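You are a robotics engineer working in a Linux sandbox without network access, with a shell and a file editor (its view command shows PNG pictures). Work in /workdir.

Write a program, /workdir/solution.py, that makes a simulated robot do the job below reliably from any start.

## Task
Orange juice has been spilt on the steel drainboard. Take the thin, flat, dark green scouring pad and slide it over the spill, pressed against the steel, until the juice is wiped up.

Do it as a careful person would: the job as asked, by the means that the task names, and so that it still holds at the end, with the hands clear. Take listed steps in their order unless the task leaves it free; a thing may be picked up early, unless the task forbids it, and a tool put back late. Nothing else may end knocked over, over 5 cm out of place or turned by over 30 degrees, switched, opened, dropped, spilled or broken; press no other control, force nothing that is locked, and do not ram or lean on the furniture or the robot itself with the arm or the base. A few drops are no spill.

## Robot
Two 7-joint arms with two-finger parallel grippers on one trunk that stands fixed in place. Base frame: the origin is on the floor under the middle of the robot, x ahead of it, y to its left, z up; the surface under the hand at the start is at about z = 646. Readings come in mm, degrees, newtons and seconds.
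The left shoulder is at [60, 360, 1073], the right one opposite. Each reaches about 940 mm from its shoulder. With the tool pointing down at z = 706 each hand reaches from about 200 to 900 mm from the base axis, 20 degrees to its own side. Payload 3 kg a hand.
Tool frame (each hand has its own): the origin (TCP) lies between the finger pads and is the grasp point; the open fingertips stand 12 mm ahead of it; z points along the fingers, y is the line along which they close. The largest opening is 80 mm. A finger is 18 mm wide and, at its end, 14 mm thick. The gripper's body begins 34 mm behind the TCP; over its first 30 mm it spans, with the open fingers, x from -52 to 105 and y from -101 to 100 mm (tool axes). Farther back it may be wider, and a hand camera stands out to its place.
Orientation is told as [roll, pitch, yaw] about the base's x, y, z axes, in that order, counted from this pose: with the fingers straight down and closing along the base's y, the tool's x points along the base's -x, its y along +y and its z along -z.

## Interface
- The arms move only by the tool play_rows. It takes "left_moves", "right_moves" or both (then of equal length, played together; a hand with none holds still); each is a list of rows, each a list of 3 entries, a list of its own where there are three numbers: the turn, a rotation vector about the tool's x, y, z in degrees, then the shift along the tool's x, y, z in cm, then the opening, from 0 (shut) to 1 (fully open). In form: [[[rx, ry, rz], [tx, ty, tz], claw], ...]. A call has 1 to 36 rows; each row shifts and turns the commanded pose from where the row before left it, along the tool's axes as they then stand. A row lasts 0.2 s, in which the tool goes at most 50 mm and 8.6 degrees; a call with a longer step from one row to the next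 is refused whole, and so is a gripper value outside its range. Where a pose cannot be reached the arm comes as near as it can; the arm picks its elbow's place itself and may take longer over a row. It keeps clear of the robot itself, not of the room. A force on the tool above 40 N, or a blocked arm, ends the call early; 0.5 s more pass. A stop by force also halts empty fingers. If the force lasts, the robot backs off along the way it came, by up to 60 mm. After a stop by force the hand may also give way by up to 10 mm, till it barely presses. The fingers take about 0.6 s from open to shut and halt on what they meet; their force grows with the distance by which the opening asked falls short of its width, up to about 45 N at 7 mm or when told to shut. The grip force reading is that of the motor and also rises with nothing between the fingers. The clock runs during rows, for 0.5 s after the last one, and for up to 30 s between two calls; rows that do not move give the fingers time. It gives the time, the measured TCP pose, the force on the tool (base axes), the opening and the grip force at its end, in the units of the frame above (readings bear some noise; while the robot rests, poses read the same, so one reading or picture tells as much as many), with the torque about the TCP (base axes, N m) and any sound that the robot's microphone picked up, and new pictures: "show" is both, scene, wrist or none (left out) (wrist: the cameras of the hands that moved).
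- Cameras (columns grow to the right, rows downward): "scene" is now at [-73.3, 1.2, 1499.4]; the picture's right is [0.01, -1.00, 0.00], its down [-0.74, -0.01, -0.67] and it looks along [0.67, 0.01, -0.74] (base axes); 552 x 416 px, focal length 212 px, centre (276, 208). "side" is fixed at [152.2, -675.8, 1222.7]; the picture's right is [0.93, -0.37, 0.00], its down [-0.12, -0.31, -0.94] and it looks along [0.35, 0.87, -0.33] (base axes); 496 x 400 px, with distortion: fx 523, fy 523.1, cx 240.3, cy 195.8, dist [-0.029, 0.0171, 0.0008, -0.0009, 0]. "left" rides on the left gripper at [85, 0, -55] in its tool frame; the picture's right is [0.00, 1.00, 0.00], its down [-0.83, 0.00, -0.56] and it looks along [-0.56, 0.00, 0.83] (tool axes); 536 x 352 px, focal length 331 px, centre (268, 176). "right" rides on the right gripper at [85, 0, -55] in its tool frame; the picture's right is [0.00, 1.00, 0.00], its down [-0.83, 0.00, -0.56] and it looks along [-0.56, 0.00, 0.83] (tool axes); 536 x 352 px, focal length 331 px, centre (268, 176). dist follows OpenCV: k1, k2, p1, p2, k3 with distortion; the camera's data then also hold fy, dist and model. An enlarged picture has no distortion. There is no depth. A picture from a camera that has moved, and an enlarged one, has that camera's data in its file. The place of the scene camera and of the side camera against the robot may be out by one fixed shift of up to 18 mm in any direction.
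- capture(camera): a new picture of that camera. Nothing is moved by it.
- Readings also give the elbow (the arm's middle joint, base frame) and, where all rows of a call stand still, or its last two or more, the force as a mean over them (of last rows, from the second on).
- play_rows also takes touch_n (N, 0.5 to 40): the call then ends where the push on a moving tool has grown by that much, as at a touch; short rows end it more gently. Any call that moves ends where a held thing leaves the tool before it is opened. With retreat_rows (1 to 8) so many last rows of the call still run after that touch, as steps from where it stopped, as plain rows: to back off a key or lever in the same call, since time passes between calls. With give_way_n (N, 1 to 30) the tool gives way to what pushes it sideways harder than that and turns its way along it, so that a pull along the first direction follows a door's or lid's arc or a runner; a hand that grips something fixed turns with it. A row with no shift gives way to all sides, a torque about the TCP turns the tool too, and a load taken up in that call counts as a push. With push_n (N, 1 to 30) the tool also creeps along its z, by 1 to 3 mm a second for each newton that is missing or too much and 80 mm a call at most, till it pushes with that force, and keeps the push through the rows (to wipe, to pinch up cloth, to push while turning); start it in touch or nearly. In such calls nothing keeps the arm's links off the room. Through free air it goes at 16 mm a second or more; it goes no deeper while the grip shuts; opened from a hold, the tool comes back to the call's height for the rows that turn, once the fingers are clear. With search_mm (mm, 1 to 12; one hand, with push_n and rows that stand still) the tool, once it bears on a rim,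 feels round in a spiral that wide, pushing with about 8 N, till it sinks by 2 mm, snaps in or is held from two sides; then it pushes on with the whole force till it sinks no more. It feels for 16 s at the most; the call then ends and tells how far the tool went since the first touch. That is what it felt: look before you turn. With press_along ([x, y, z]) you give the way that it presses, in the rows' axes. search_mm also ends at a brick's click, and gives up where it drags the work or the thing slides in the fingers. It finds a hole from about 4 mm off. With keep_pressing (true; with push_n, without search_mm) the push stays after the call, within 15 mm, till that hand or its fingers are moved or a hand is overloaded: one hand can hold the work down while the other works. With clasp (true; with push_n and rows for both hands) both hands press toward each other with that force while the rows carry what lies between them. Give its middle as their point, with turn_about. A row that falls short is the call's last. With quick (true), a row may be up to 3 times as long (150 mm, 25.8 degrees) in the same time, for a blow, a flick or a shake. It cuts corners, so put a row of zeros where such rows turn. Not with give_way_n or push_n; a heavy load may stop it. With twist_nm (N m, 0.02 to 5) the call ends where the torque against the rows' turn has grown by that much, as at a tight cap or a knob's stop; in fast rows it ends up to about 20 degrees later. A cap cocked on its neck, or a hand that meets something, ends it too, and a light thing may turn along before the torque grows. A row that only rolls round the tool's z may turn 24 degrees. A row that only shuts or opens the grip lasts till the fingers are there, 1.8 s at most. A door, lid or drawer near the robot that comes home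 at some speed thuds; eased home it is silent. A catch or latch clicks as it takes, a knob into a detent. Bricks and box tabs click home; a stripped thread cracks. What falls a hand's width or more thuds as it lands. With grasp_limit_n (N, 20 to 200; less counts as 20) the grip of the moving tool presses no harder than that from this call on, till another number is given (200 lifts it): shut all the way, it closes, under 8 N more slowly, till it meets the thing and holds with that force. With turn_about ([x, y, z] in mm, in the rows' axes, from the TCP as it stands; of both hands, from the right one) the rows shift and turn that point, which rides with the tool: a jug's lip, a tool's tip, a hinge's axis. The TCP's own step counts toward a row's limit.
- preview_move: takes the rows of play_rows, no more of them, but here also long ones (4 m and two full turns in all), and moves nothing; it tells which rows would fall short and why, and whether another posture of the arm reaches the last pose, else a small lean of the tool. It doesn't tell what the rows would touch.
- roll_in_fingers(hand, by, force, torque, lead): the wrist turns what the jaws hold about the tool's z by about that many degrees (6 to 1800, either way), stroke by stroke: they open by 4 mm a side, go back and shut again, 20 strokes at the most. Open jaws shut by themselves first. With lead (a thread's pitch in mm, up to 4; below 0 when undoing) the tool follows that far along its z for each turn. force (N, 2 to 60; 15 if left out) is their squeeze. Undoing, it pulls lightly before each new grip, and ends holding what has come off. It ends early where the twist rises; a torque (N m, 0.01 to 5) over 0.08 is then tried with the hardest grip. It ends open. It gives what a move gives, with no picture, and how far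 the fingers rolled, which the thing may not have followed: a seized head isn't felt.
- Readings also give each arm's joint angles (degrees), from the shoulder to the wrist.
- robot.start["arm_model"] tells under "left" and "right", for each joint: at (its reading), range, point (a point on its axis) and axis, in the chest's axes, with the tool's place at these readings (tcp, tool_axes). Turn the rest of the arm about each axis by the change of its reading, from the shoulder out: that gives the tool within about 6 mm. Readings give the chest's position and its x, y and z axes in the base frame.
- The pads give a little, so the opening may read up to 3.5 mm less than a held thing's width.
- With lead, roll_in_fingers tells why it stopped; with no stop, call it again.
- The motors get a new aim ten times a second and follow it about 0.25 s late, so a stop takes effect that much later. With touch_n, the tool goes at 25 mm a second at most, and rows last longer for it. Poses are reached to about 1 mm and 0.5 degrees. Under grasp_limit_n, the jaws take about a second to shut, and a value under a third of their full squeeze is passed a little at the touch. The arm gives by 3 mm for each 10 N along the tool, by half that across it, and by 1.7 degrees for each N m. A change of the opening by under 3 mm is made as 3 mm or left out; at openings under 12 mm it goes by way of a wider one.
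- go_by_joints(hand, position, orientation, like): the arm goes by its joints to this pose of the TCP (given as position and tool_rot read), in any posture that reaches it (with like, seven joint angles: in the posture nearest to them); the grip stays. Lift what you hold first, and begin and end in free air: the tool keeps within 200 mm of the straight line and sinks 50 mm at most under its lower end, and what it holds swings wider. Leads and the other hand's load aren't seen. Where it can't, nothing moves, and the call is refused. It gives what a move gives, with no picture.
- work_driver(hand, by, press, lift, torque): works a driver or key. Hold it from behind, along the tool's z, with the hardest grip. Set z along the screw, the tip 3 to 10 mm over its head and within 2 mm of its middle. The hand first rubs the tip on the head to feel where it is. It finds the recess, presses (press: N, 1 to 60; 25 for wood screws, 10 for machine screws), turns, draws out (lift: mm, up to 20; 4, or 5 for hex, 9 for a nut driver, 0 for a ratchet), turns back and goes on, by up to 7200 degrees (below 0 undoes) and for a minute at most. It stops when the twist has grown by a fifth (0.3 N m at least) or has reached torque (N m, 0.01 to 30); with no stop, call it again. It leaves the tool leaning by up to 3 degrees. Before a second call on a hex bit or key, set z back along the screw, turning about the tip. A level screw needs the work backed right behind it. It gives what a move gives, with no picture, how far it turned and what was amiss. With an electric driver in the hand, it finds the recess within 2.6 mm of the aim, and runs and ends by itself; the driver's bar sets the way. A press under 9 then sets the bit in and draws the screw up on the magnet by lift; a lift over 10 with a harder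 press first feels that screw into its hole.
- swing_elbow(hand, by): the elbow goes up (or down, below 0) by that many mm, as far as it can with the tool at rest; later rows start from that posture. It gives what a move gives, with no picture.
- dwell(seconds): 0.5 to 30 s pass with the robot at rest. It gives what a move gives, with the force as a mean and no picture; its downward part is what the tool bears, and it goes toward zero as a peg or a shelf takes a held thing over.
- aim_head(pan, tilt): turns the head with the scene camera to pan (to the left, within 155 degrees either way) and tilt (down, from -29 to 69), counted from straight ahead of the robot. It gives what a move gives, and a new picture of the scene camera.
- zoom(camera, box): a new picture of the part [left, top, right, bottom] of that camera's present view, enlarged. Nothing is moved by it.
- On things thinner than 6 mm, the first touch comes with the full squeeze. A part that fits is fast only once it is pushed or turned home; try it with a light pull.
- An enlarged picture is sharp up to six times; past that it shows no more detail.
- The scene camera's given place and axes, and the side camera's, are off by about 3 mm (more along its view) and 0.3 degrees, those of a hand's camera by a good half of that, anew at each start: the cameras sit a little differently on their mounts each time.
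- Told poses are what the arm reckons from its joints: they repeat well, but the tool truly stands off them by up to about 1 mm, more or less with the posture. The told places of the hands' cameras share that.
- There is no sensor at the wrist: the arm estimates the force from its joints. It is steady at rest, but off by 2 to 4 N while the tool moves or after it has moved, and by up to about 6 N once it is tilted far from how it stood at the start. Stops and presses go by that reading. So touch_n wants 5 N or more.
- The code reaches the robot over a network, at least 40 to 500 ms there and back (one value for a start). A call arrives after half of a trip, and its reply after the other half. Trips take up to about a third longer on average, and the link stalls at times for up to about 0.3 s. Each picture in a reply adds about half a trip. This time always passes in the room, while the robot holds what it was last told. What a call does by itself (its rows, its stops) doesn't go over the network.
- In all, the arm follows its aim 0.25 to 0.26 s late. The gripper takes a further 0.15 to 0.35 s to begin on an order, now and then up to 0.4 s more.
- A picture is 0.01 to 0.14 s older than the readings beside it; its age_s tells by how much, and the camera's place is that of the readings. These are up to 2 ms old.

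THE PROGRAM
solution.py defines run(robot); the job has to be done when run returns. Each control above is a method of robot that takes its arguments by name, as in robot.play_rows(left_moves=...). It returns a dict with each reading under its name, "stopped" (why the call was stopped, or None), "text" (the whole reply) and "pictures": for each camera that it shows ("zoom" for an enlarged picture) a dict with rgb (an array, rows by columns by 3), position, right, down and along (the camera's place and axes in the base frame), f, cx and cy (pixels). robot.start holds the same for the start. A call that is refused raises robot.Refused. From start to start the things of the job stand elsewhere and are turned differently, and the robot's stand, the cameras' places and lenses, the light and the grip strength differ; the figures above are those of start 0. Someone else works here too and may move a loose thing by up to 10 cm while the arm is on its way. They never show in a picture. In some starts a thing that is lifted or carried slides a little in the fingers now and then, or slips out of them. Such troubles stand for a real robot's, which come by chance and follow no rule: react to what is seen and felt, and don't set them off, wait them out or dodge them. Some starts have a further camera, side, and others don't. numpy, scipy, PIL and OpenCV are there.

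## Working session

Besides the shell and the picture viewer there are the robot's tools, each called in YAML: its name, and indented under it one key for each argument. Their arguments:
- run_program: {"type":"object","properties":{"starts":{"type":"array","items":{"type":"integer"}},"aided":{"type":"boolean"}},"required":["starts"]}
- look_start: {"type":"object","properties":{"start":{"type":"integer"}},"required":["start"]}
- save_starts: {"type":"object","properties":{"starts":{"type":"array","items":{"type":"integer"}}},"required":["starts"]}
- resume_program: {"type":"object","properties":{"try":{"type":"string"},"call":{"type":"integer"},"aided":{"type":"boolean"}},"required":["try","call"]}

Start 0 reads:
clock: 0.0
left_position: [466.9, 131.5, 1035.1]
left_tool_rot: [0.0, 0.0, -0.1]
left_force: [0.0, 0.0, 0.0]
left_ft_torque: [0.0, 0.0, 0.0]
left_grip_width: 79.9
left_gripper_force: 0.0
left_joint angles: [22.9, -11.5, 6.2, 137.1, 1.5, 54.3, 28.1]
left_elbow: [72.9, 344.8, 1398.9]
right_position: [525.2, -247.4, 1041.9]
right_tool_rot: [0.0, 0.0, 0.0]
right_force: [0.0, 0.0, 0.0]
right_ft_torque: [0.0, 0.0, 0.0]
right_grip_width: 79.9
right_gripper_force: 0.0
right_joint angles: [8.0, -9.8, 5.5, 134.2, 1.1, 55.6, 12.8]
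right_elbow: [86.0, -347.9, 1398.0]
chest position: [0.1, 0.0, 1073.1]
chest axes: [[1.0, 0.0, 0.0], [0.0, 1.0, 0.0], [0.0, 0.0, 1.0]]
head pan, tilt: [0.7, 48.0]
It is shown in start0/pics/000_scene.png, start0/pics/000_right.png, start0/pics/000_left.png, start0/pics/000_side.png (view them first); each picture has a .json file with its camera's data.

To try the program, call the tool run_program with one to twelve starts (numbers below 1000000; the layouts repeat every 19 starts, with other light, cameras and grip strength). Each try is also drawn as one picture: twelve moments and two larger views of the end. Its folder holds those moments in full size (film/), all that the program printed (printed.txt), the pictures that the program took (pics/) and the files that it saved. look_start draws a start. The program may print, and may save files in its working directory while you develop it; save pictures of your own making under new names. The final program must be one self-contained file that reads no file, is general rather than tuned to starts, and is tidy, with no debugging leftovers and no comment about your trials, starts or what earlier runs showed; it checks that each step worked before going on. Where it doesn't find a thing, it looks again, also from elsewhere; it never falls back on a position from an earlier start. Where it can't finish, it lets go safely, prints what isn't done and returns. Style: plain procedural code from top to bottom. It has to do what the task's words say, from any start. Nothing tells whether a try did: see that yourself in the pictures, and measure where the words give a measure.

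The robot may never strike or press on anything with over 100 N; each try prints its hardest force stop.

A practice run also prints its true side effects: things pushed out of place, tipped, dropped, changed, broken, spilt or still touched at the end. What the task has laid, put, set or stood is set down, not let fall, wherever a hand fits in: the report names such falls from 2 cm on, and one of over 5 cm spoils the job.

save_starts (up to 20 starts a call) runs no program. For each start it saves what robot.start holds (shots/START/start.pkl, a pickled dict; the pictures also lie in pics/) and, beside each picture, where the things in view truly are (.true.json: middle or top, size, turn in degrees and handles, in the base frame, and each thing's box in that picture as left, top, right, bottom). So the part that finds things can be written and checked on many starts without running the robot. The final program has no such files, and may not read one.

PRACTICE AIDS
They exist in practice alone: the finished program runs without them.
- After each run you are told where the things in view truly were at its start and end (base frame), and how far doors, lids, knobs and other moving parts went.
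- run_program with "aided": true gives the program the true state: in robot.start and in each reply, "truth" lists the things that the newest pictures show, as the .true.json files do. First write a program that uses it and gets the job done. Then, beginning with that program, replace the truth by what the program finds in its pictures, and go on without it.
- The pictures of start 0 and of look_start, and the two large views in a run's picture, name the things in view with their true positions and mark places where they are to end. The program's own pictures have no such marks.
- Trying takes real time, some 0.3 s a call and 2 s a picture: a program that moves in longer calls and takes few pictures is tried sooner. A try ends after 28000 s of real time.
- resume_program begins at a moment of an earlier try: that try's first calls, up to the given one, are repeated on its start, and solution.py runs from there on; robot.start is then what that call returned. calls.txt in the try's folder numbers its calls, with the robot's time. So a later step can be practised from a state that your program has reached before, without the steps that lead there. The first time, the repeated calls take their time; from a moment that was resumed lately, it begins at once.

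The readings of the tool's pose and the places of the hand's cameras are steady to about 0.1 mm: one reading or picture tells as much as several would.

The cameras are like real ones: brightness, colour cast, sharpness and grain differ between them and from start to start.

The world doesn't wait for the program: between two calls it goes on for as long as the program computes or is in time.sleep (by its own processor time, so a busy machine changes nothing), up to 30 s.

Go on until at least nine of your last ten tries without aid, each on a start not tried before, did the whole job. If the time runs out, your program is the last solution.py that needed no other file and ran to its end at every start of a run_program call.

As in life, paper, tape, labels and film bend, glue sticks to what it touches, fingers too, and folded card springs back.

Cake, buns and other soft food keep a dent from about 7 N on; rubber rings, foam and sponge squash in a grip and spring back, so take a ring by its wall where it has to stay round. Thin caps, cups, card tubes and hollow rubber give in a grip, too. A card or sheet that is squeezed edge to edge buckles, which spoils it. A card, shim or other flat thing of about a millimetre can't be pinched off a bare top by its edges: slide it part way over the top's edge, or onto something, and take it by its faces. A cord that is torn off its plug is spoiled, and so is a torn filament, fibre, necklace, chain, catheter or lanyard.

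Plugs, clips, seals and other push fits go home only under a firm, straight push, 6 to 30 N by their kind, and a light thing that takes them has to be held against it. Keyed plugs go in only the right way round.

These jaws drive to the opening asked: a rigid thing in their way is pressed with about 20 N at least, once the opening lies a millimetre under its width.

```bash
cd /workdir; ls -laR . | head -50; cat start0/pics/*.json
```

```text
.:
total 16
drwxr-xr-x  4 agent agent 4096 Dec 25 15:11 .
drwxr-xr-x 22 root  root  4096 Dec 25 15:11 ..
drwxr-xr-x  2 agent agent 4096 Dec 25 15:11 pics
drwxr-xr-x  3 agent agent 4096 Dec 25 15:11 start0

./pics:
total 8
drwxr-xr-x 2 agent agent 4096 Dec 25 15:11 .
drwxr-xr-x 4 agent agent 4096 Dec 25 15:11 ..

./start0:
total 12
drwxr-xr-x 3 agent agent 4096 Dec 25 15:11 .
drwxr-xr-x 4 agent agent 4096 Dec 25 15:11 ..
drwxr-xr-x 2 agent agent 4096 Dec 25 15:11 pics

./start0/pics:
total 1272
drwxr-xr-x 2 agent agent   4096 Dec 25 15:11 .
drwxr-xr-x 3 agent agent   4096 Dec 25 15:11 ..
-rw-r--r-- 1 agent agent    194 Jan  1  1970 000_left.json
-rw-r--r-- 1 agent agent 299364 Jan  1  1970 000_left.png
-rw-r--r-- 1 agent agent    192 Jan  1  1970 000_right.json
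-rw-r--r-- 1 agent agent 271234 Jan  1  1970 000_right.png
-rw-r--r-- 1 agent agent    194 Jan  1  1970 000_scene.json
-rw-r--r-- 1 agent agent 415887 Jan  1  1970 000_scene.png
-rw-r--r-- 1 agent agent    274 Jan  1  1970 000_side.json
-rw-r--r-- 1 agent agent 280283 Jan  1  1970 000_side.png
{"position": [382.0, 131.5, 1090.0], "right": [0.0017, 1.0, 0.0001], "down": [0.8269, -0.0014, 0.5624], "along": [0.5624, -0.0008, -0.8269], "f": 331.2, "cx": 268.0, "cy": 176.0, "age_s": 0.091}{"position": [440.7, -247.7, 1097.0], "right": [0.0005, 1.0, 0.0], "down": [0.8277, -0.0004, 0.5612], "along": [0.5612, -0.0003, -0.8277], "f": 331.2, "cx": 268.0, "cy": 176.0, "age_s": 0.095}{"position": [-73.3, 1.2, 1499.4], "right": [0.0127, -0.9999, 0.0], "down": [-0.7436, -0.0094, -0.6685], "along": [0.6685, 0.0085, -0.7437], "f": 211.8, "cx": 276.0, "cy": 208.0, "age_s": 0.106}{"position": [152.2, -675.8, 1222.7], "right": [0.9278, -0.373, 0.0], "down": [-0.1248, -0.3104, -0.9424], "along": [0.3515, 0.8744, -0.3346], "f": 523.0, "cx": 240.3, "cy": 195.8, "fy": 523.1, "dist": [-0.029, 0.0171, 0.0008, -0.0009, 0], "model": "radial", "age_s": 0.101}
```

View /workdir/start0/pics/000_scene.png

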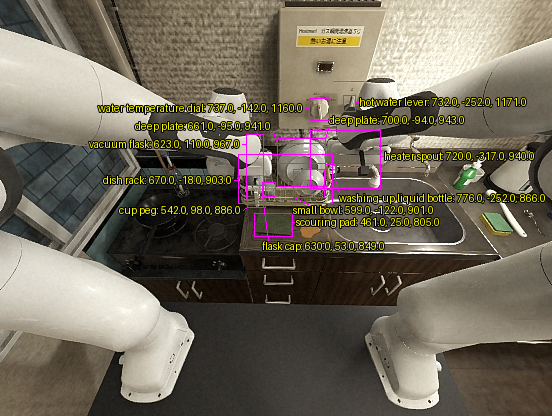

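View /workdir/start0/pics/000_right.png

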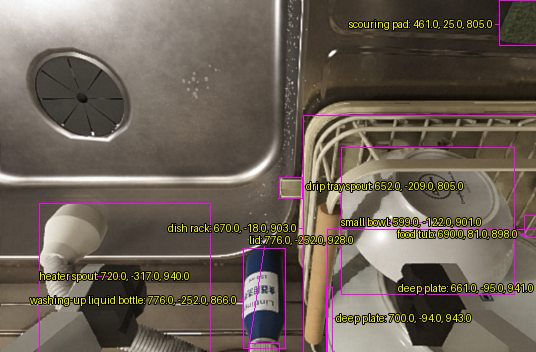

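View /workdir/start0/pics/000_left.png

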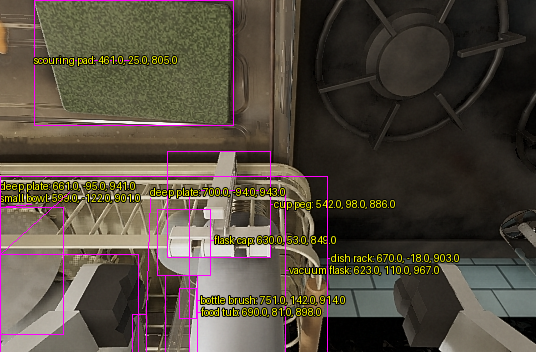

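View /workdir/start0/pics/000_side.png

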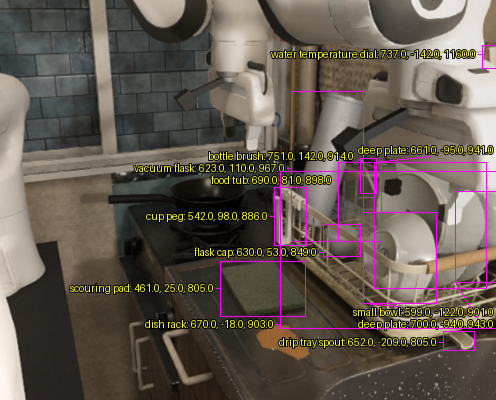

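save_starts:
  starts: [0,1,2,3,4,5,6,7,8,9,10,11,12,13,14,15,16,17,18]

```text
shots/0: start.pkl, pics/000_scene.true.json, pics/000_right.true.json, pics/000_left.true.json, pics/000_side.true.json
shots/1: start.pkl, pics/000_scene.true.json, pics/000_right.true.json, pics/000_left.true.json, pics/000_side.true.json
shots/2: start.pkl, pics/000_scene.true.json, pics/000_right.true.json, pics/000_left.true.json, pics/000_side.true.json
shots/3: start.pkl, pics/000_scene.true.json, pics/000_right.true.json, pics/000_left.true.json, pics/000_side.true.json
shots/4: start.pkl, pics/000_scene.true.json, pics/000_right.true.json, pics/000_left.true.json, pics/000_side.true.json
shots/5: start.pkl, pics/000_scene.true.json, pics/000_right.true.json, pics/000_left.true.json, pics/000_side.true.json
shots/6: start.pkl, pics/000_scene.true.json, pics/000_right.true.json, pics/000_left.true.json, pics/000_side.true.json
shots/7: start.pkl, pics/000_scene.true.json, pics/000_right.true.json, pics/000_left.true.json, pics/000_side.true.json
shots/8: start.pkl, pics/000_scene.true.json, pics/000_right.true.json, pics/000_left.true.json, pics/000_side.true.json
shots/9: start.pkl, pics/000_scene.true.json, pics/000_right.true.json, pics/000_left.true.json, pics/000_side.true.json
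shots/10: start.pkl, pics/000_scene.true.json, pics/000_right.true.json, pics/000_left.true.json, pics/000_side.true.json
shots/11: start.pkl, pics/000_scene.true.json, pics/000_right.true.json, pics/000_left.true.json, pics/000_side.true.json
shots/12: start.pkl, pics/000_scene.true.json, pics/000_right.true.json, pics/000_left.true.json, pics/000_side.true.json
shots/13: start.pkl, pics/000_scene.true.json, pics/000_right.true.json, pics/000_left.true.json, pics/000_side.true.json
shots/14: start.pkl, pics/000_scene.true.json, pics/000_right.true.json, pics/000_left.true.json, pics/000_side.true.json
shots/15: start.pkl, pics/000_scene.true.json, pics/000_right.true.json, pics/000_left.true.json, pics/000_side.true.json
shots/16: start.pkl, pics/000_scene.true.json, pics/000_right.true.json, pics/000_left.true.json, pics/000_side.true.json
shots/17: start.pkl, pics/000_scene.true.json, pics/000_right.true.json, pics/000_left.true.json, pics/000_side.true.json
shots/18: start.pkl, pics/000_scene.true.json, pics/000_right.true.json, pics/000_left.true.json, pics/000_side.true.json
```

```bash
cd /workdir; ls shots/0 shots/0/pics; cat shots/0/pics/000_scene.true.json; echo; python3 -c "
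import pickle
d=pickle.load(open('shots/0/start.pkl','rb'))
for k,v in d.items():
    if k=='pictures':
        for c,p in v.items(): print(c,{a:(b if a!='rgb' else b.shape) for a,b in p.items()})
    else: print(k,':',v)
"; nproc; free -g; python3 -V; pip list 2>/dev/null
```

```text
shots/0:
pics
start.pkl

shots/0/pics:
000_left.json
000_left.png
000_left.true.json
000_right.json
000_right.png
000_right.true.json
000_scene.json
000_scene.png
000_scene.true.json
000_side.json
000_side.png
000_side.true.json
{"time_s": 0.0, "things": [{"name": "scouring pad", "centre": [461.0, 25.0, 805.0], "size": [150.0, 100.0, 9.0], "yaw": -95.0, "tilt": 0, "foot_top_z": [800.0, 809.0], "box": [254, 213, 292, 236]}, {"name": "cup peg", "centre": [542.0, 98.0, 886.0], "size": [70.0, 35.0, 93.0], "yaw": -90.0, "tilt": 0, "foot_top_z": [839.0, 932.0], "box": [247, 185, 265, 207]}, {"name": "vacuum flask", "centre": [623.0, 110.0, 967.0], "size": [69.0, 69.0, 262.0], "yaw": 153.0, "tilt": 163, "foot_top_z": [828.0, 1106.0], "box": [246, 134, 263, 199]}, {"name": "small bowl", "centre": [599.0, -122.0, 901.0], "size": [133.0, 131.0, 42.0], "yaw": -91.0, "tilt": 107, "foot_top_z": [832.0, 970.0], "box": [293, 169, 324, 197]}, {"name": "deep plate", "centre": [661.0, -95.0, 941.0], "size": [218.0, 216.0, 31.0], "yaw": -86.0, "tilt": 96, "foot_top_z": [831.0, 1051.0], "box": [277, 143, 327, 186]}, {"name": "heater spout", "centre": [720.0, -317.0, 940.0], "handles": [[655.0, -425.0, 875.0]], "moves": "turns", "axis": [0.0, 0.0, -1.0], "pivot": [800.0, -136.0, 1050.0], "now": 0.0, "shut_open": [0.0, 16.0], "box": [310, 130, 380, 188]}, {"name": "hot water lever", "centre": [732.0, -252.0, 1171.0], "handles": [[722.0, -252.0, 1200.0]], "moves": "turns", "axis": [1.0, 0.0, 0.0], "pivot": [750.0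, -252.0, 1160.0], "now": 0.0, "shut_open": [0.0, 80.0], "box": [343, 95, 355, 111]}, {"name": "deep plate", "centre": [700.0, -94.0, 943.0], "size": [214.0, 216.0, 32.0], "yaw": -87.0, "tilt": 94, "foot_top_z": [834.0, 1052.0], "box": [277, 138, 325, 163]}, {"name": "flask cap", "centre": [630.0, 53.0, 849.0], "size": [63.0, 63.0, 36.0], "yaw": -90.0, "tilt": 0, "foot_top_z": [830.0, 867.0], "box": [262, 182, 275, 196]}, {"name": "food tub", "centre": [690.0, 81.0, 898.0], "size": [89.0, 61.0, 135.0], "yaw": -90.0, "tilt": 180, "foot_top_z": [831.0, 966.0]}, {"name": "water temperature dial", "centre": [737.0, -142.0, 1160.0], "handles": [[722.0, -142.0, 1160.0]], "moves": "turns", "axis": [1.0, 0.0, 0.0], "pivot": [750.0, -142.0, 1160.0], "now": -15.0, "shut_open": [-55.0, 55.0], "box": [309, 98, 329, 120]}, {"name": "drip tray spout", "centre": [652.0, -209.0, 805.0], "handles": [[652.0, -226.0, 809.0]], "moves": "turns", "axis": [0.0, 0.0, 1.0], "pivot": [652.0, -178.0, 806.0], "now": -0.0, "shut_open": [-30.0, 30.0]}, {"name": "lid", "centre": [776.0, -252.0, 928.0], "size": [30.0, 30.0, 16.0], "yaw": -70.0, "tilt": 0, "foot_top_z": [920.0, 936.0]}, {"name": "dish rack", "centre": [670.0, -18.0, 903.0], "size": [392.0, 241.0, 182.0], "yaw": -90.0, "tilt": 0, "foot_top_z": [812.0, 994.0], "handles": [[670.0, -205.0, 923.0], [670.0, 170.0, 923.0]], "box": [238, 154, 332, 203]}, {"name": "washing-up liquid bottle", "centre": [776.0, -252.0, 866.0], "size": [47.0, 47.0, 133.0], "yaw": -70.0, "tilt": 0, "foot_top_z": [800.0, 933.0], "box": [325, 164, 335, 179]}, {"name": "bottle brush", "centre": [751.0, 142.0, 914.0], "size": [28.0, 28.0, 286.0], "yaw": -22.0, "tilt": 55, "foot_top_z": [817.0, 1011.0]}]}
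stopped : None
text : clock: 0.0
left_position: [466.9, 131.5, 1035.1]
left_tool_rot: [0.0, 0.0, -0.1]
left_force: [0.0, 0.0, 0.0]
left_ft_torque: [0.0, 0.0, 0.0]
left_grip_width: 79.9
left_gripper_force: 0.0
left_joint angles: [22.9, -11.5, 6.2, 137.1, 1.5, 54.3, 28.1]
left_elbow: [72.9, 344.8, 1398.9]
right_position: [525.2, -247.4, 1041.9]
right_tool_rot: [0.0, 0.0, 0.0]
right_force: [0.0, 0.0, 0.0]
right_ft_torque: [0.0, 0.0, 0.0]
right_grip_width: 79.9
right_gripper_force: 0.0
right_joint angles: [8.0, -9.8, 5.5, 134.2, 1.1, 55.6, 12.8]
right_elbow: [86.0, -347.9, 1398.0]
chest position: [0.1, 0.0, 1073.1]
chest axes: [[1.0, 0.0, 0.0], [0.0, 1.0, 0.0], [0.0, 0.0, 1.0]]
head pan, tilt: [0.7, 48.0]
clock : 0.0
left_position : [466.9, 131.5, 1035.1]
left_tool_rot : [0.0, 0.0, -0.1]
left_force : [0.0, 0.0, 0.0]
left_ft_torque : [0.0, 0.0, 0.0]
left_grip_width : 79.9
left_gripper_force : 0.0
left_joint angles : [22.9, -11.5, 6.2, 137.1, 1.5, 54.3, 28.1]
left_elbow : [72.9, 344.8, 1398.9]
right_position : [525.2, -247.4, 1041.9]
right_tool_rot : [0.0, 0.0, 0.0]
right_force : [0.0, 0.0, 0.0]
right_ft_torque : [0.0, 0.0, 0.0]
right_grip_width : 79.9
right_gripper_force : 0.0
right_joint angles : [8.0, -9.8, 5.5, 134.2, 1.1, 55.6, 12.8]
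right_elbow : [86.0, -347.9, 1398.0]
chest position : [0.1, 0.0, 1073.1]
chest axes : [[1.0, 0.0, 0.0], [0.0, 1.0, 0.0], [0.0, 0.0, 1.0]]
head pan, tilt : [0.7, 48.0]
scene {'position': array([-7.3300e+01,  1.2000e+00,  1.4994e+03]), 'right': array([ 0.0127, -0.9999,  0.    ]), 'down': array([-0.7436, -0.0094, -0.6685]), 'along': array([ 0.6685,  0.0085, -0.7437]), 'f': 211.8, 'cx': 276.0, 'cy': 208.0, 'age_s': 0.106, 'rgb': (416, 552, 3)}
right {'position': array([ 440.7, -247.7, 1097. ]), 'right': array([5.e-04, 1.e+00, 0.e+00]), 'down': array([ 8.277e-01, -4.000e-04,  5.612e-01]), 'along': array([ 5.612e-01, -3.000e-04, -8.277e-01]), 'f': 331.2, 'cx': 268.0, 'cy': 176.0, 'age_s': 0.095, 'rgb': (352, 536, 3)}
left {'position': array([ 382. ,  131.5, 1090. ]), 'right': array([1.7e-03, 1.0e+00, 1.0e-04]), 'down': array([ 0.8269, -0.0014,  0.5624]), 'along': array([ 5.624e-01, -8.000e-04, -8.269e-01]), 'f': 331.2, 'cx': 268.0, 'cy': 176.0, 'age_s': 0.091, 'rgb': (352, 536, 3)}
side {'position': array([ 152.2, -675.8, 1222.7]), 'right': array([ 0.9278, -0.373 ,  0.    ]), 'down': array([-0.1248, -0.3104, -0.9424]), 'along': array([ 0.3515,  0.8744, -0.3346]), 'f': 523.0, 'cx': 240.3, 'cy': 195.8, 'fy': 523.1, 'dist': array([-0.029 ,  0.0171,  0.0008, -0.0009,  0.    ]), 'model': 'radial', 'age_s': 0.101, 'rgb': (400, 496, 3)}
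arm_model : {'left': {'at': [22.94, -11.46, 6.23, 137.07, 1.5, 54.29, 28.08], 'range': [[-164.0, 164.0], [-99.0, 99.0], [-164.0, 164.0], [6.0, 174.0], [-164.0, 164.0], [-33.0, 179.0], [-209.0, 119.0]], 'point': [[60.0, 360.0, 0.0], [60.0, 360.0, 0.0], [2.2, 384.5, 309.7], [72.7, 344.9, 326.0], [389.1, 173.0, 169.1], [389.1, 173.0, 169.1], [466.8, 131.5, 62.1]], 'axis': [[0.0, 0.0, -1.0], [0.3897, 0.9209, 0.0], [0.183, -0.0774, -0.9801], [0.4855, 0.874, 0.0216], [-0.7162, 0.3834, 0.5831], [0.4721, 0.8815, 0.0003], [-0.0007, 0.0001, 1.0]], 'slides': [False, False, False, False, False, False, False], 'tcp': [466.8, 131.5, -37.9], 'tool_axes': [[-1.0, 0.0016, -0.0007], [0.0016, 1.0, -0.0001], [0.0007, -0.0001, -1.0]]}, 'right': {'at': [7.99, -9.81, 5.46, 134.25, 1.15, 55.56, 12.75], 'range': [[-164.0, 164.0], [-99.0, 99.0], [-164.0, 164.0], [6.0, 174.0], [-164.0, 164.0], [-33.0, 179.0], [-209.0, 119.0]], 'point': [[60.0, -360.0, 0.0], [60.0, -360.0, 0.0], [6.7, -367.5, 311.4], [85.7, -348.5, 325.4], [439.7, -266.8, 176.0], [439.7, -266.8, 176.0], [525.4, -247.4, 68.9]], 'axis': [[0.0, 0.0, 1.0], [-0.139, 0.9903, 0.0], [-0.1687, -0.0237, 0.9854], [-0.2313, 0.9728, -0.0162], [0.804, 0.1817, -0.5661], [-0.2202, 0.9754, 0.0003], [-0.0008, 0.0001, -1.0]], 'slides': [False, False, False, False, False, False, False], 'tcp': [525.4, -247.4, -31.1], 'tool_axes': [[-1.0, 0.0005, 0.0008], [0.0005, 1.0, 0.0001], [-0.0008, 0.0001, -1.0]]}}
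2
               total        used        free      shared  buff/cache   available
Mem:               3           0           3           0           0           3
Swap:              0           0           0
Python 3.13.15
```

```bash
cd /workdir; cat > show.py <<'E'
import pickle,json,glob,numpy as np,cv2
for s in range(19):
    d=pickle.load(open(f'shots/{s}/start.pkl','rb'))
    th={}
    for f in glob.glob(f'shots/{s}/pics/*.true.json'):
        for t in json.load(open(f))['things']: th[t['name']]=t
    p=th.get('scouring pad'); r=th.get('dish rack')
    print(s,list(d['pictures']),'L',d['left_position'],d['left_tool_rot'],'R',d['right_position'],d['right_tool_rot'],d['head pan, tilt'],d['chest position'])
    print('    pad',p and (p['centre'],p['size'],p['yaw'],p['tilt'],p['foot_top_z']),'rack',r and (r['centre'],r['yaw']), 'peg',th.get('cup peg',{}).get('centre'), 'cam',d['pictures']['scene']['position'],d['pictures']['scene']['f'],d['pictures']['left']['f'])
ims=[]
for s in range(19):
    d=pickle.load(open(f'shots/{s}/start.pkl','rb'))
    ims.append(cv2.resize(d['pictures']['scene']['rgb'],(552,416)))
ims.append(ims[0]*0)
for k in range(4):
    a=ims[k*6:k*6+6]
    while len(a)<6: a.append(ims[0]*0)
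    cv2.imwrite(f'/tmp/sc{k}.png',np.vstack([np.hstack(a[:3]),np.hstack(a[3:])])[:,:,::-1])
E
python3 show.py
```

```text
0 ['scene', 'right', 'left', 'side'] L [466.9, 131.5, 1035.1] [0.0, 0.0, -0.1] R [525.2, -247.4, 1041.9] [0.0, 0.0, 0.0] [0.7, 48.0] [0.1, 0.0, 1073.1]
    pad ([461.0, 25.0, 805.0], [150.0, 100.0, 9.0], -95.0, 0, [800.0, 809.0]) rack ([670.0, -18.0, 903.0], -90.0) peg [542.0, 98.0, 886.0] cam [-7.3300e+01  1.2000e+00  1.4994e+03] 211.8 331.2
1 ['scene', 'right', 'left', 'side'] L [481.0, 231.4, 1072.3] [0.0, 0.0, 0.0] R [656.2, -238.8, 1019.5] [0.0, 0.0, 0.0] [-6.2, 55.9] [0.0, 0.0, 1073.1]
    pad ([479.0, 140.0, 805.0], [150.0, 100.0, 9.0], -66.0, 0, [800.0, 809.0]) rack ([720.0, 82.0, 903.0], -90.0) peg [592.0, 198.0, 886.0] cam [ -83.2   -8.8 1487.6] 242.0 331.2
2 ['scene', 'right', 'left', 'side'] L [575.7, 214.2, 1039.0] [0.0, 0.0, 0.0] R [597.4, -184.7, 1070.8] [0.0, 0.0, 0.0] [12.4, 61.1] [-0.1, -0.1, 1073.0]
    pad ([428.0, 105.0, 805.0], [150.0, 100.0, 9.0], 76.0, 0, [800.0, 809.0]) rack ([670.0, 32.0, 903.0], -90.0) peg [542.0, 148.0, 886.0] cam [ -91.6   16.  1480.6] 286.4 331.2
3 ['scene', 'right', 'left', 'side'] L [533.7, 211.5, 1074.4] [0.0, 0.1, 0.0] R [488.7, -222.0, 1068.4] [-0.2, -0.1, 0.1] [14.7, 54.8] [-0.1, -0.0, 1073.2]
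    pad ([465.0, 69.0, 805.0], [150.0, 100.0, 9.0], -88.0, 0, [800.0, 809.0]) rack ([670.0, 32.0, 903.0], -90.0) peg [542.0, 148.0, 886.0] cam [ -84.    21.  1489.2] 260.6 331.2
4 ['scene', 'right', 'left', 'side'] L [497.2, 236.2, 1092.0] [0.1, 0.1, 0.0] R [493.5, -158.2, 1042.2] [0.0, 0.0, 0.0] [7.7, 58.1] [-0.1, -0.1, 1073.0]
    pad ([468.0, 71.0, 805.0], [150.0, 100.0, 9.0], -180.0, 0, [800.0, 809.0]) rack ([720.0, 32.0, 903.0], -90.0) peg [592.0, 148.0, 886.0] cam [ -86.5   10.5 1484.5] 234.7 331.2
5 ['scene', 'right', 'left', 'side'] L [578.7, 311.4, 988.7] [0.0, 0.0, 0.0] R [536.1, -268.8, 1062.7] [0.0, 0.0, 0.0] [14.1, 44.1] [0.0, 0.1, 1072.9]
    pad ([498.0, 74.0, 805.0], [150.0, 100.0, 9.0], 98.0, 0, [800.0, 809.0]) rack ([720.0, 32.0, 903.0], -90.0) peg [592.0, 148.0, 886.0] cam [ -71.9   23.  1505.7] 276.1 331.2
6 ['scene', 'right', 'left', 'side'] L [519.4, 281.3, 1068.9] [0.0, 0.0, 0.0] R [502.2, -142.5, 1080.9] [0.0, 0.0, 0.0] [12.9, 41.5] [-0.0, 0.0, 1073.0]
    pad ([522.0, 100.0, 805.0], [150.0, 100.0, 9.0], 176.0, 0, [800.0, 809.0]) rack ([770.0, 32.0, 903.0], -90.0) peg [642.0, 148.0, 886.0] cam [ -69.    21.8 1510.2] 269.3 331.2
7 ['scene', 'right', 'left', 'side'] L [518.0, 247.6, 1029.4] [0.0, 0.0, 0.0] R [572.8, -220.8, 1072.6] [0.0, 0.1, 0.0] [3.4, 65.8] [-0.0, -0.1, 1073.1]
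    pad ([437.0, 89.0, 805.0], [150.0, 100.0, 9.0], -128.0, 0, [800.0, 809.0]) rack ([670.0, 32.0, 903.0], -90.0) peg [542.0, 148.0, 886.0] cam [ -97.     4.  1474.8] 225.6 331.2
8 ['scene', 'right', 'left', 'side'] L [627.7, 304.1, 991.5] [0.0, 0.0, -0.1] R [609.3, -224.3, 1025.1] [-0.1, 0.0, 0.0] [26.9, 46.3] [-0.2, 0.0, 1073.0]
    pad ([567.0, 130.0, 805.0], [150.0, 100.0, 9.0], -108.0, 0, [800.0, 809.0]) rack ([770.0, 82.0, 903.0], -90.0) peg [642.0, 198.0, 886.0] cam [ -81.4   41.9 1502.2] 246.0 331.2
9 ['scene', 'right', 'left', 'side'] L [523.8, 243.3, 996.7] [0.0, 0.0, -0.1] R [536.8, -236.6, 986.1] [0.0, 0.0, 0.0] [-1.3, 42.7] [-0.1, 0.0, 1072.8]
    pad ([461.0, 79.0, 805.0], [150.0, 100.0, 9.0], 83.0, 0, [800.0, 809.0]) rack ([720.0, 32.0, 903.0], -90.0) peg [592.0, 148.0, 886.0] cam [ -67.6   -2.2 1508.2] 272.7 331.2
10 ['scene', 'right', 'left', 'side'] L [634.1, 289.5, 1018.3] [0.0, 0.0, 0.0] R [634.1, -183.3, 1024.7] [0.0, -0.1, 0.0] [12.2, 46.7] [0.0, 0.2, 1073.1]
    pad ([508.0, 108.0, 805.0], [150.0, 100.0, 9.0], 102.0, 0, [800.0, 809.0]) rack ([720.0, 32.0, 903.0], -90.0) peg [592.0, 148.0, 886.0] cam [ -73.9   19.5 1501.5] 218.1 331.2
11 ['scene', 'right', 'left', 'side'] L [565.5, 234.4, 1057.6] [0.0, 0.0, -0.1] R [545.4, -192.4, 989.7] [0.0, 0.0, -0.1] [-0.9, 63.4] [-0.0, 0.0, 1072.9]
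    pad ([477.0, 97.0, 805.0], [150.0, 100.0, 9.0], 53.0, 0, [800.0, 809.0]) rack ([720.0, 32.0, 903.0], -90.0) peg [592.0, 148.0, 886.0] cam [-9.3300e+01 -1.0000e+00  1.4777e+03] 247.6 331.2
12 ['scene', 'right', 'left', 'side'] L [564.4, 226.4, 1033.4] [0.0, 0.0, 0.0] R [514.1, -153.8, 1053.5] [0.0, 0.0, 0.0] [11.5, 43.7] [-0.1, -0.0, 1072.9]
    pad ([446.0, 122.0, 805.0], [150.0, 100.0, 9.0], -4.0, 0, [800.0, 809.0]) rack ([670.0, 32.0, 903.0], -90.0) peg [542.0, 148.0, 886.0] cam [ -70.5   19.1 1506.5] 261.8 331.2
13 ['scene', 'right', 'left', 'side'] L [531.5, 248.2, 1029.9] [0.0, 0.0, 0.0] R [504.7, -220.0, 1013.9] [-0.1, 0.0, 0.2] [-1.8, 48.9] [0.1, -0.1, 1072.9]
    pad ([510.0, 92.0, 805.0], [150.0, 100.0, 9.0], 2.0, 0, [800.0, 809.0]) rack ([720.0, 32.0, 903.0], -90.0) peg [592.0, 148.0, 886.0] cam [ -74.2   -2.9 1498.1] 264.3 331.2
14 ['scene', 'right', 'left', 'side'] L [487.4, 222.8, 1064.0] [0.0, 0.0, 0.0] R [606.1, -247.0, 1083.7] [0.0, 0.1, 0.0] [-15.0, 63.6] [0.0, -0.2, 1073.0]
    pad ([444.0, 107.0, 805.0], [150.0, 100.0, 9.0], -90.0, 0, [800.0, 809.0]) rack ([720.0, 32.0, 903.0], -90.0) peg [592.0, 148.0, 886.0] cam [ -96.   -18.1 1477.4] 207.0 331.2
15 ['scene', 'right', 'left', 'side'] L [495.3, 235.8, 1072.6] [0.0, -0.2, -0.1] R [532.9, -272.3, 1032.3] [0.0, 0.0, 0.0] [8.6, 48.4] [0.1, 0.1, 1073.1]
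    pad ([475.0, 74.0, 805.0], [150.0, 100.0, 9.0], -8.0, 0, [800.0, 809.0]) rack ([720.0, -18.0, 903.0], -90.0) peg [592.0, 98.0, 886.0] cam [ -74.6   13.5 1498.8] 224.3 331.2
16 ['scene', 'right', 'left', 'side'] L [579.9, 339.6, 1046.8] [0.0, 0.0, -0.1] R [525.3, -201.1, 988.0] [0.0, 0.0, -0.1] [2.9, 44.4] [-0.0, -0.1, 1073.1]
    pad ([504.0, 142.0, 805.0], [150.0, 100.0, 9.0], -175.0, 0, [800.0, 809.0]) rack ([720.0, 82.0, 903.0], -90.0) peg [592.0, 198.0, 886.0] cam [ -69.4    4.7 1505.3] 257.9 331.2
17 ['scene', 'right', 'left', 'side'] L [596.4, 352.1, 1007.8] [0.0, 0.0, 0.0] R [636.8, -177.9, 1000.0] [0.0, 0.0, -0.1] [5.2, 57.5] [0.0, -0.0, 1072.9]
    pad ([470.0, 103.0, 805.0], [150.0, 100.0, 9.0], -70.0, 0, [800.0, 809.0]) rack ([720.0, 32.0, 903.0], -90.0) peg [592.0, 148.0, 886.0] cam [ -85.1    7.2 1485.4] 262.2 331.2
18 ['scene', 'right', 'left', 'side'] L [474.1, 253.4, 1042.8] [0.0, 0.0, 0.0] R [620.1, -187.0, 1009.3] [0.0, 0.0, 0.0] [25.5, 56.1] [0.1, -0.1, 1073.0]
    pad ([482.0, 125.0, 805.0], [150.0, 100.0, 9.0], 11.0, 0, [800.0, 809.0]) rack ([720.0, 82.0, 903.0], -90.0) peg [592.0, 198.0, 886.0] cam [ -90.9   34.8 1487.3] 213.2 331.2
```

View /tmp/sc0.png

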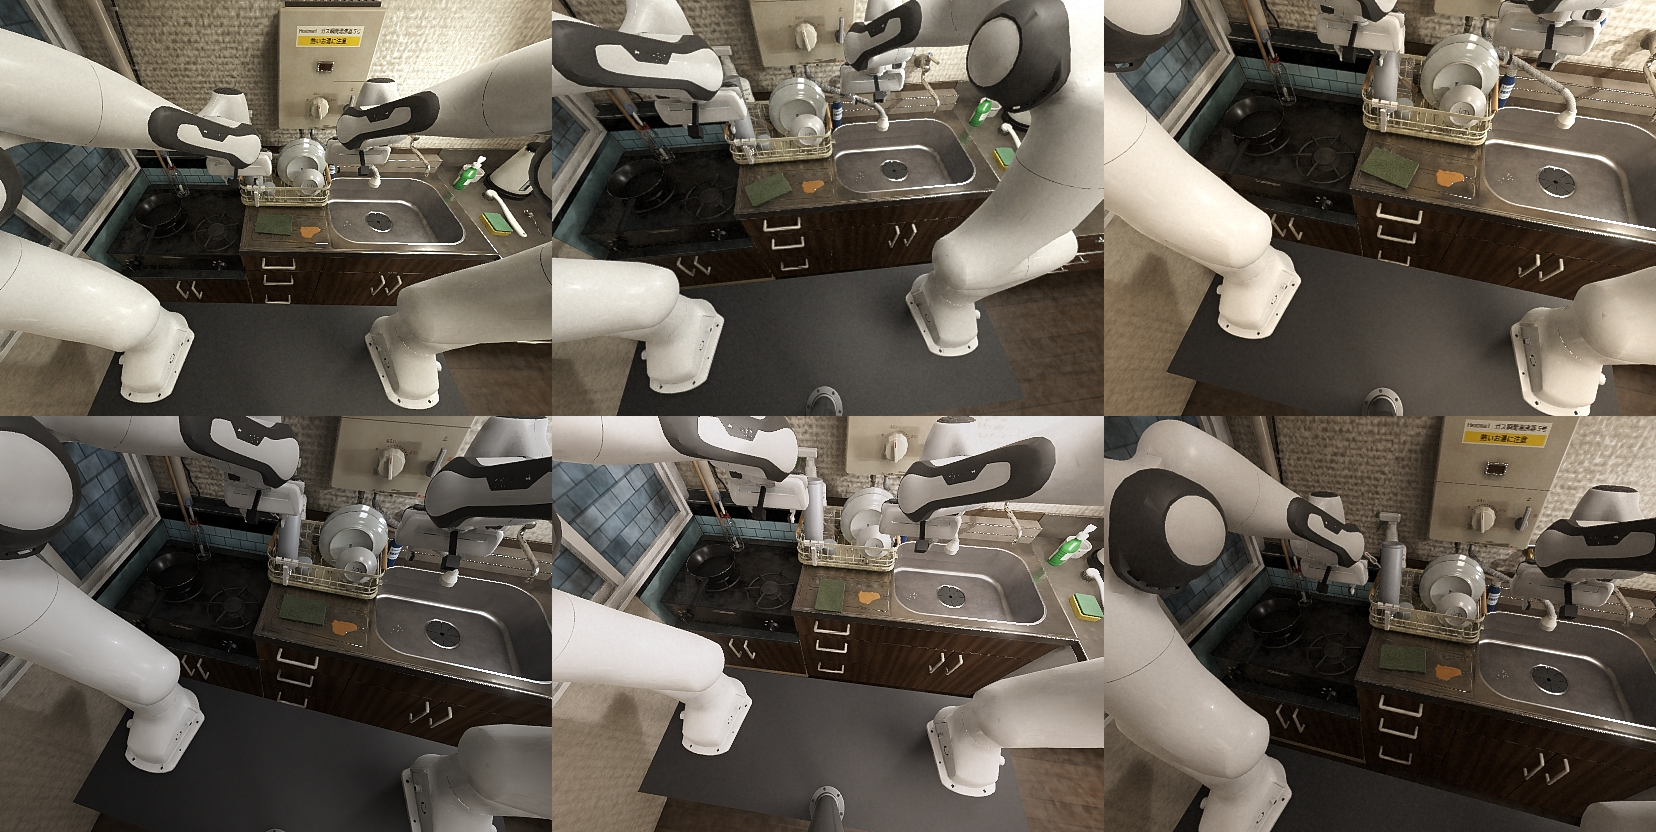

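```bash
cd /workdir; cat > geo.py <<'E'
import numpy as np,cv2
def project(p,P):
    d=np.asarray(P,float)-p['position']
    z=d@p['along']; x=d@p['right']/z; y=d@p['down']/z
    if 'dist' in p:
        k1,k2,p1,p2,k3=p['dist']; r=x*x+y*y; g=1+k1*r+k2*r*r+k3*r**3
        x,y=x*g+2*p1*x*y+p2*(r+2*x*x), y*g+p1*(r+2*y*y)+2*p2*x*y
    return p['cx']+p['f']*x, p['cy']+p.get('fy',p['f'])*y, z
def ortho(p,x0,x1,y0,y1,z,s=1.0):
    xs=np.arange(x1,x0,-s); ys=np.arange(y1,y0,-s)
    X,Y=np.meshgrid(xs,ys,indexing='ij')
    u,v,w=project(p,np.stack([X,Y,X*0+z],-1))
    u[w<=0]=-10
    return cv2.remap(np.ascontiguousarray(p['rgb']),(u-.5).astype('f4'),(v-.5).astype('f4'),cv2.INTER_CUBIC)
E
cat > show2.py <<'E'
import pickle,json,glob,numpy as np,cv2
from geo import *
ims=[]
for s in range(19):
    d=pickle.load(open(f'shots/{s}/start.pkl','rb'))
    th={}
    for f in glob.glob(f'shots/{s}/pics/*.true.json'):
        for t in json.load(open(f))['things']: th[t['name']]=t
    r=th['dish rack']['centre']
    o=ortho(d['pictures']['scene'],r[0]-370,r[0]-70,r[1]-240,r[1]+240,800,1.2).copy()
    cv2.putText(o,str(s),(5,20),0,.7,(255,255,0),2)
    ims.append(o)
ims.append(ims[0]*0)
cv2.imwrite('/tmp/o.png',np.vstack([np.hstack(ims[k*4:k*4+4]) for k in range(5)])[:,:,::-1])
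E
python3 show2.py
```

```text
(no output)
```

View /tmp/o.png

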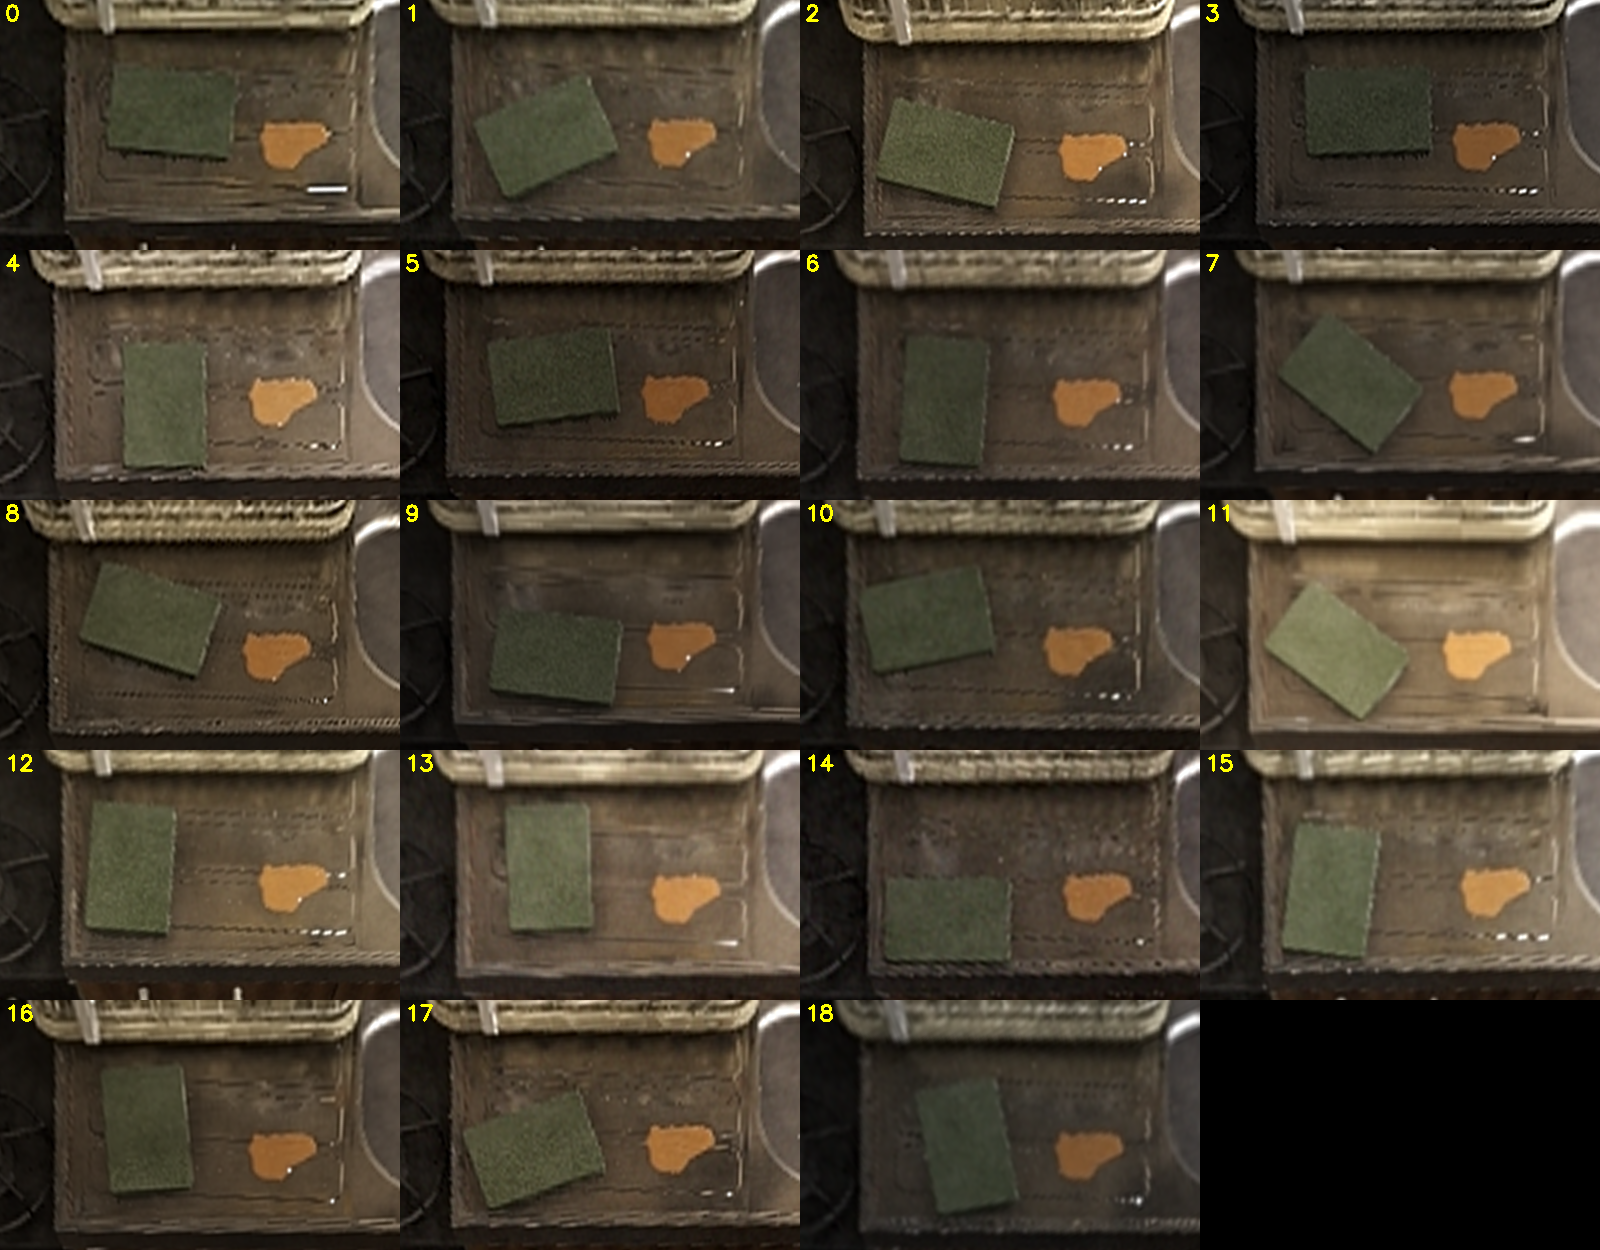

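```bash
cd /workdir; cat > lib.py <<'E'
import numpy as np, cv2
from scipy.spatial.transform import Rotation as Rot
R0=np.diag([-1.,1,-1])
def orient(r=0,p=0,y=0): return Rot.from_euler('xyz',[r,p,y],degrees=True).as_matrix()@R0
def pose(st,h): return np.array(st[h+'_position'],float), orient(*st[h+'_tool_rot'])
def rows_to(p,R,p1,R1,claw,step=40,turn=7,n=None):
    rv=Rot.from_matrix(R.T@R1).as_rotvec(degrees=True)
    d=np.array(p1,float)-p
    n=n or int(max(1,np.ceil(np.linalg.norm(d)/step),np.ceil(np.linalg.norm(rv)/turn)))
    out=[]
    for i in range(n):
        out.append([list(map(float,rv/n)),list(map(float,R.T@d/n/10)),claw])
        R=R@Rot.from_rotvec(rv/n,degrees=True).as_matrix()
    return out
def rep(tag,st,h):
    print(tag,'t',st['clock'],st[h+'_position'],st[h+'_tool_rot'],'F',st[h+'_force'],'T',st[h+'_ft_torque'],'w',st[h+'_grip_width'],st[h+'_gripper_force'],'stop',st['stopped'])
    for t in st.get('truth') or []:
        if isinstance(t,dict) and ('pad' in t['name'] or 'juice' in t['name'] or 'spill' in t['name']): print('      ',t)
def go(robot,st,h,p1,R1,claw,step=40,n=None,**kw):
    p,R=pose(st,h)
    st=robot.play_rows(**{h+'_moves':rows_to(p,R,p1,R1,claw,step,n=n)},**kw)
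    rep('go %s'%np.round(p1),st,h)
    return st
def thing(st,name):
    for t in st['truth']:
        if t['name']==name: return t
E
cat > exp1.py <<'E'
def run(robot):
    st=robot.start
    print(type(st['truth']), [t['name'] for t in st['truth']])
    pad=thing(st,'scouring pad'); rack=np.array(thing(st,'dish rack')['centre'])
    c=np.array(pad['centre'])
    p,R=pose(st,'right')
    st=go(robot,st,'right',[400,-400,1080],orient(),1)
    p,R=pose(st,'left')
    st=go(robot,st,'left',[rack[0]-310,p[1],1050],orient(),1)
    st=go(robot,st,'left',[rack[0]-310,rack[1],1035],orient(),1,show='both')
    print(st['text'])
    st=go(robot,st,'left',[c[0]-15,c[1],860],orient(),.7,show='both')
    st=go(robot,st,'left',[c[0]-15,c[1],805],orient(),.7,step=4,touch_n=5,show='both')
    print(st['text'])
    p,R=pose(st,'left')
    st=go(robot,st,'left',p,R,.7,n=8,push_n=10)
    print(st['text'])
    p,R=pose(st,'left')
    st=go(robot,st,'left',[rack[0]-243,rack[1]-110,p[2]],R,.7,step=10,push_n=10,show='both')
    print(st['text'])
    robot.capture(camera='side')
    p,R=pose(st,'left')
    st=go(robot,st,'left',[c[0]-15,c[1],p[2]],R,.7,step=10,push_n=10,show='both')
    p,R=pose(st,'left')
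    st=go(robot,st,'left',p+[0,0,40],R,.7)
    st=go(robot,st,'left',[rack[0]-310,rack[1],1035],orient(),1,show='both')
E
cat lib.py exp1.py > solution.py
```

```text
(no output)
```

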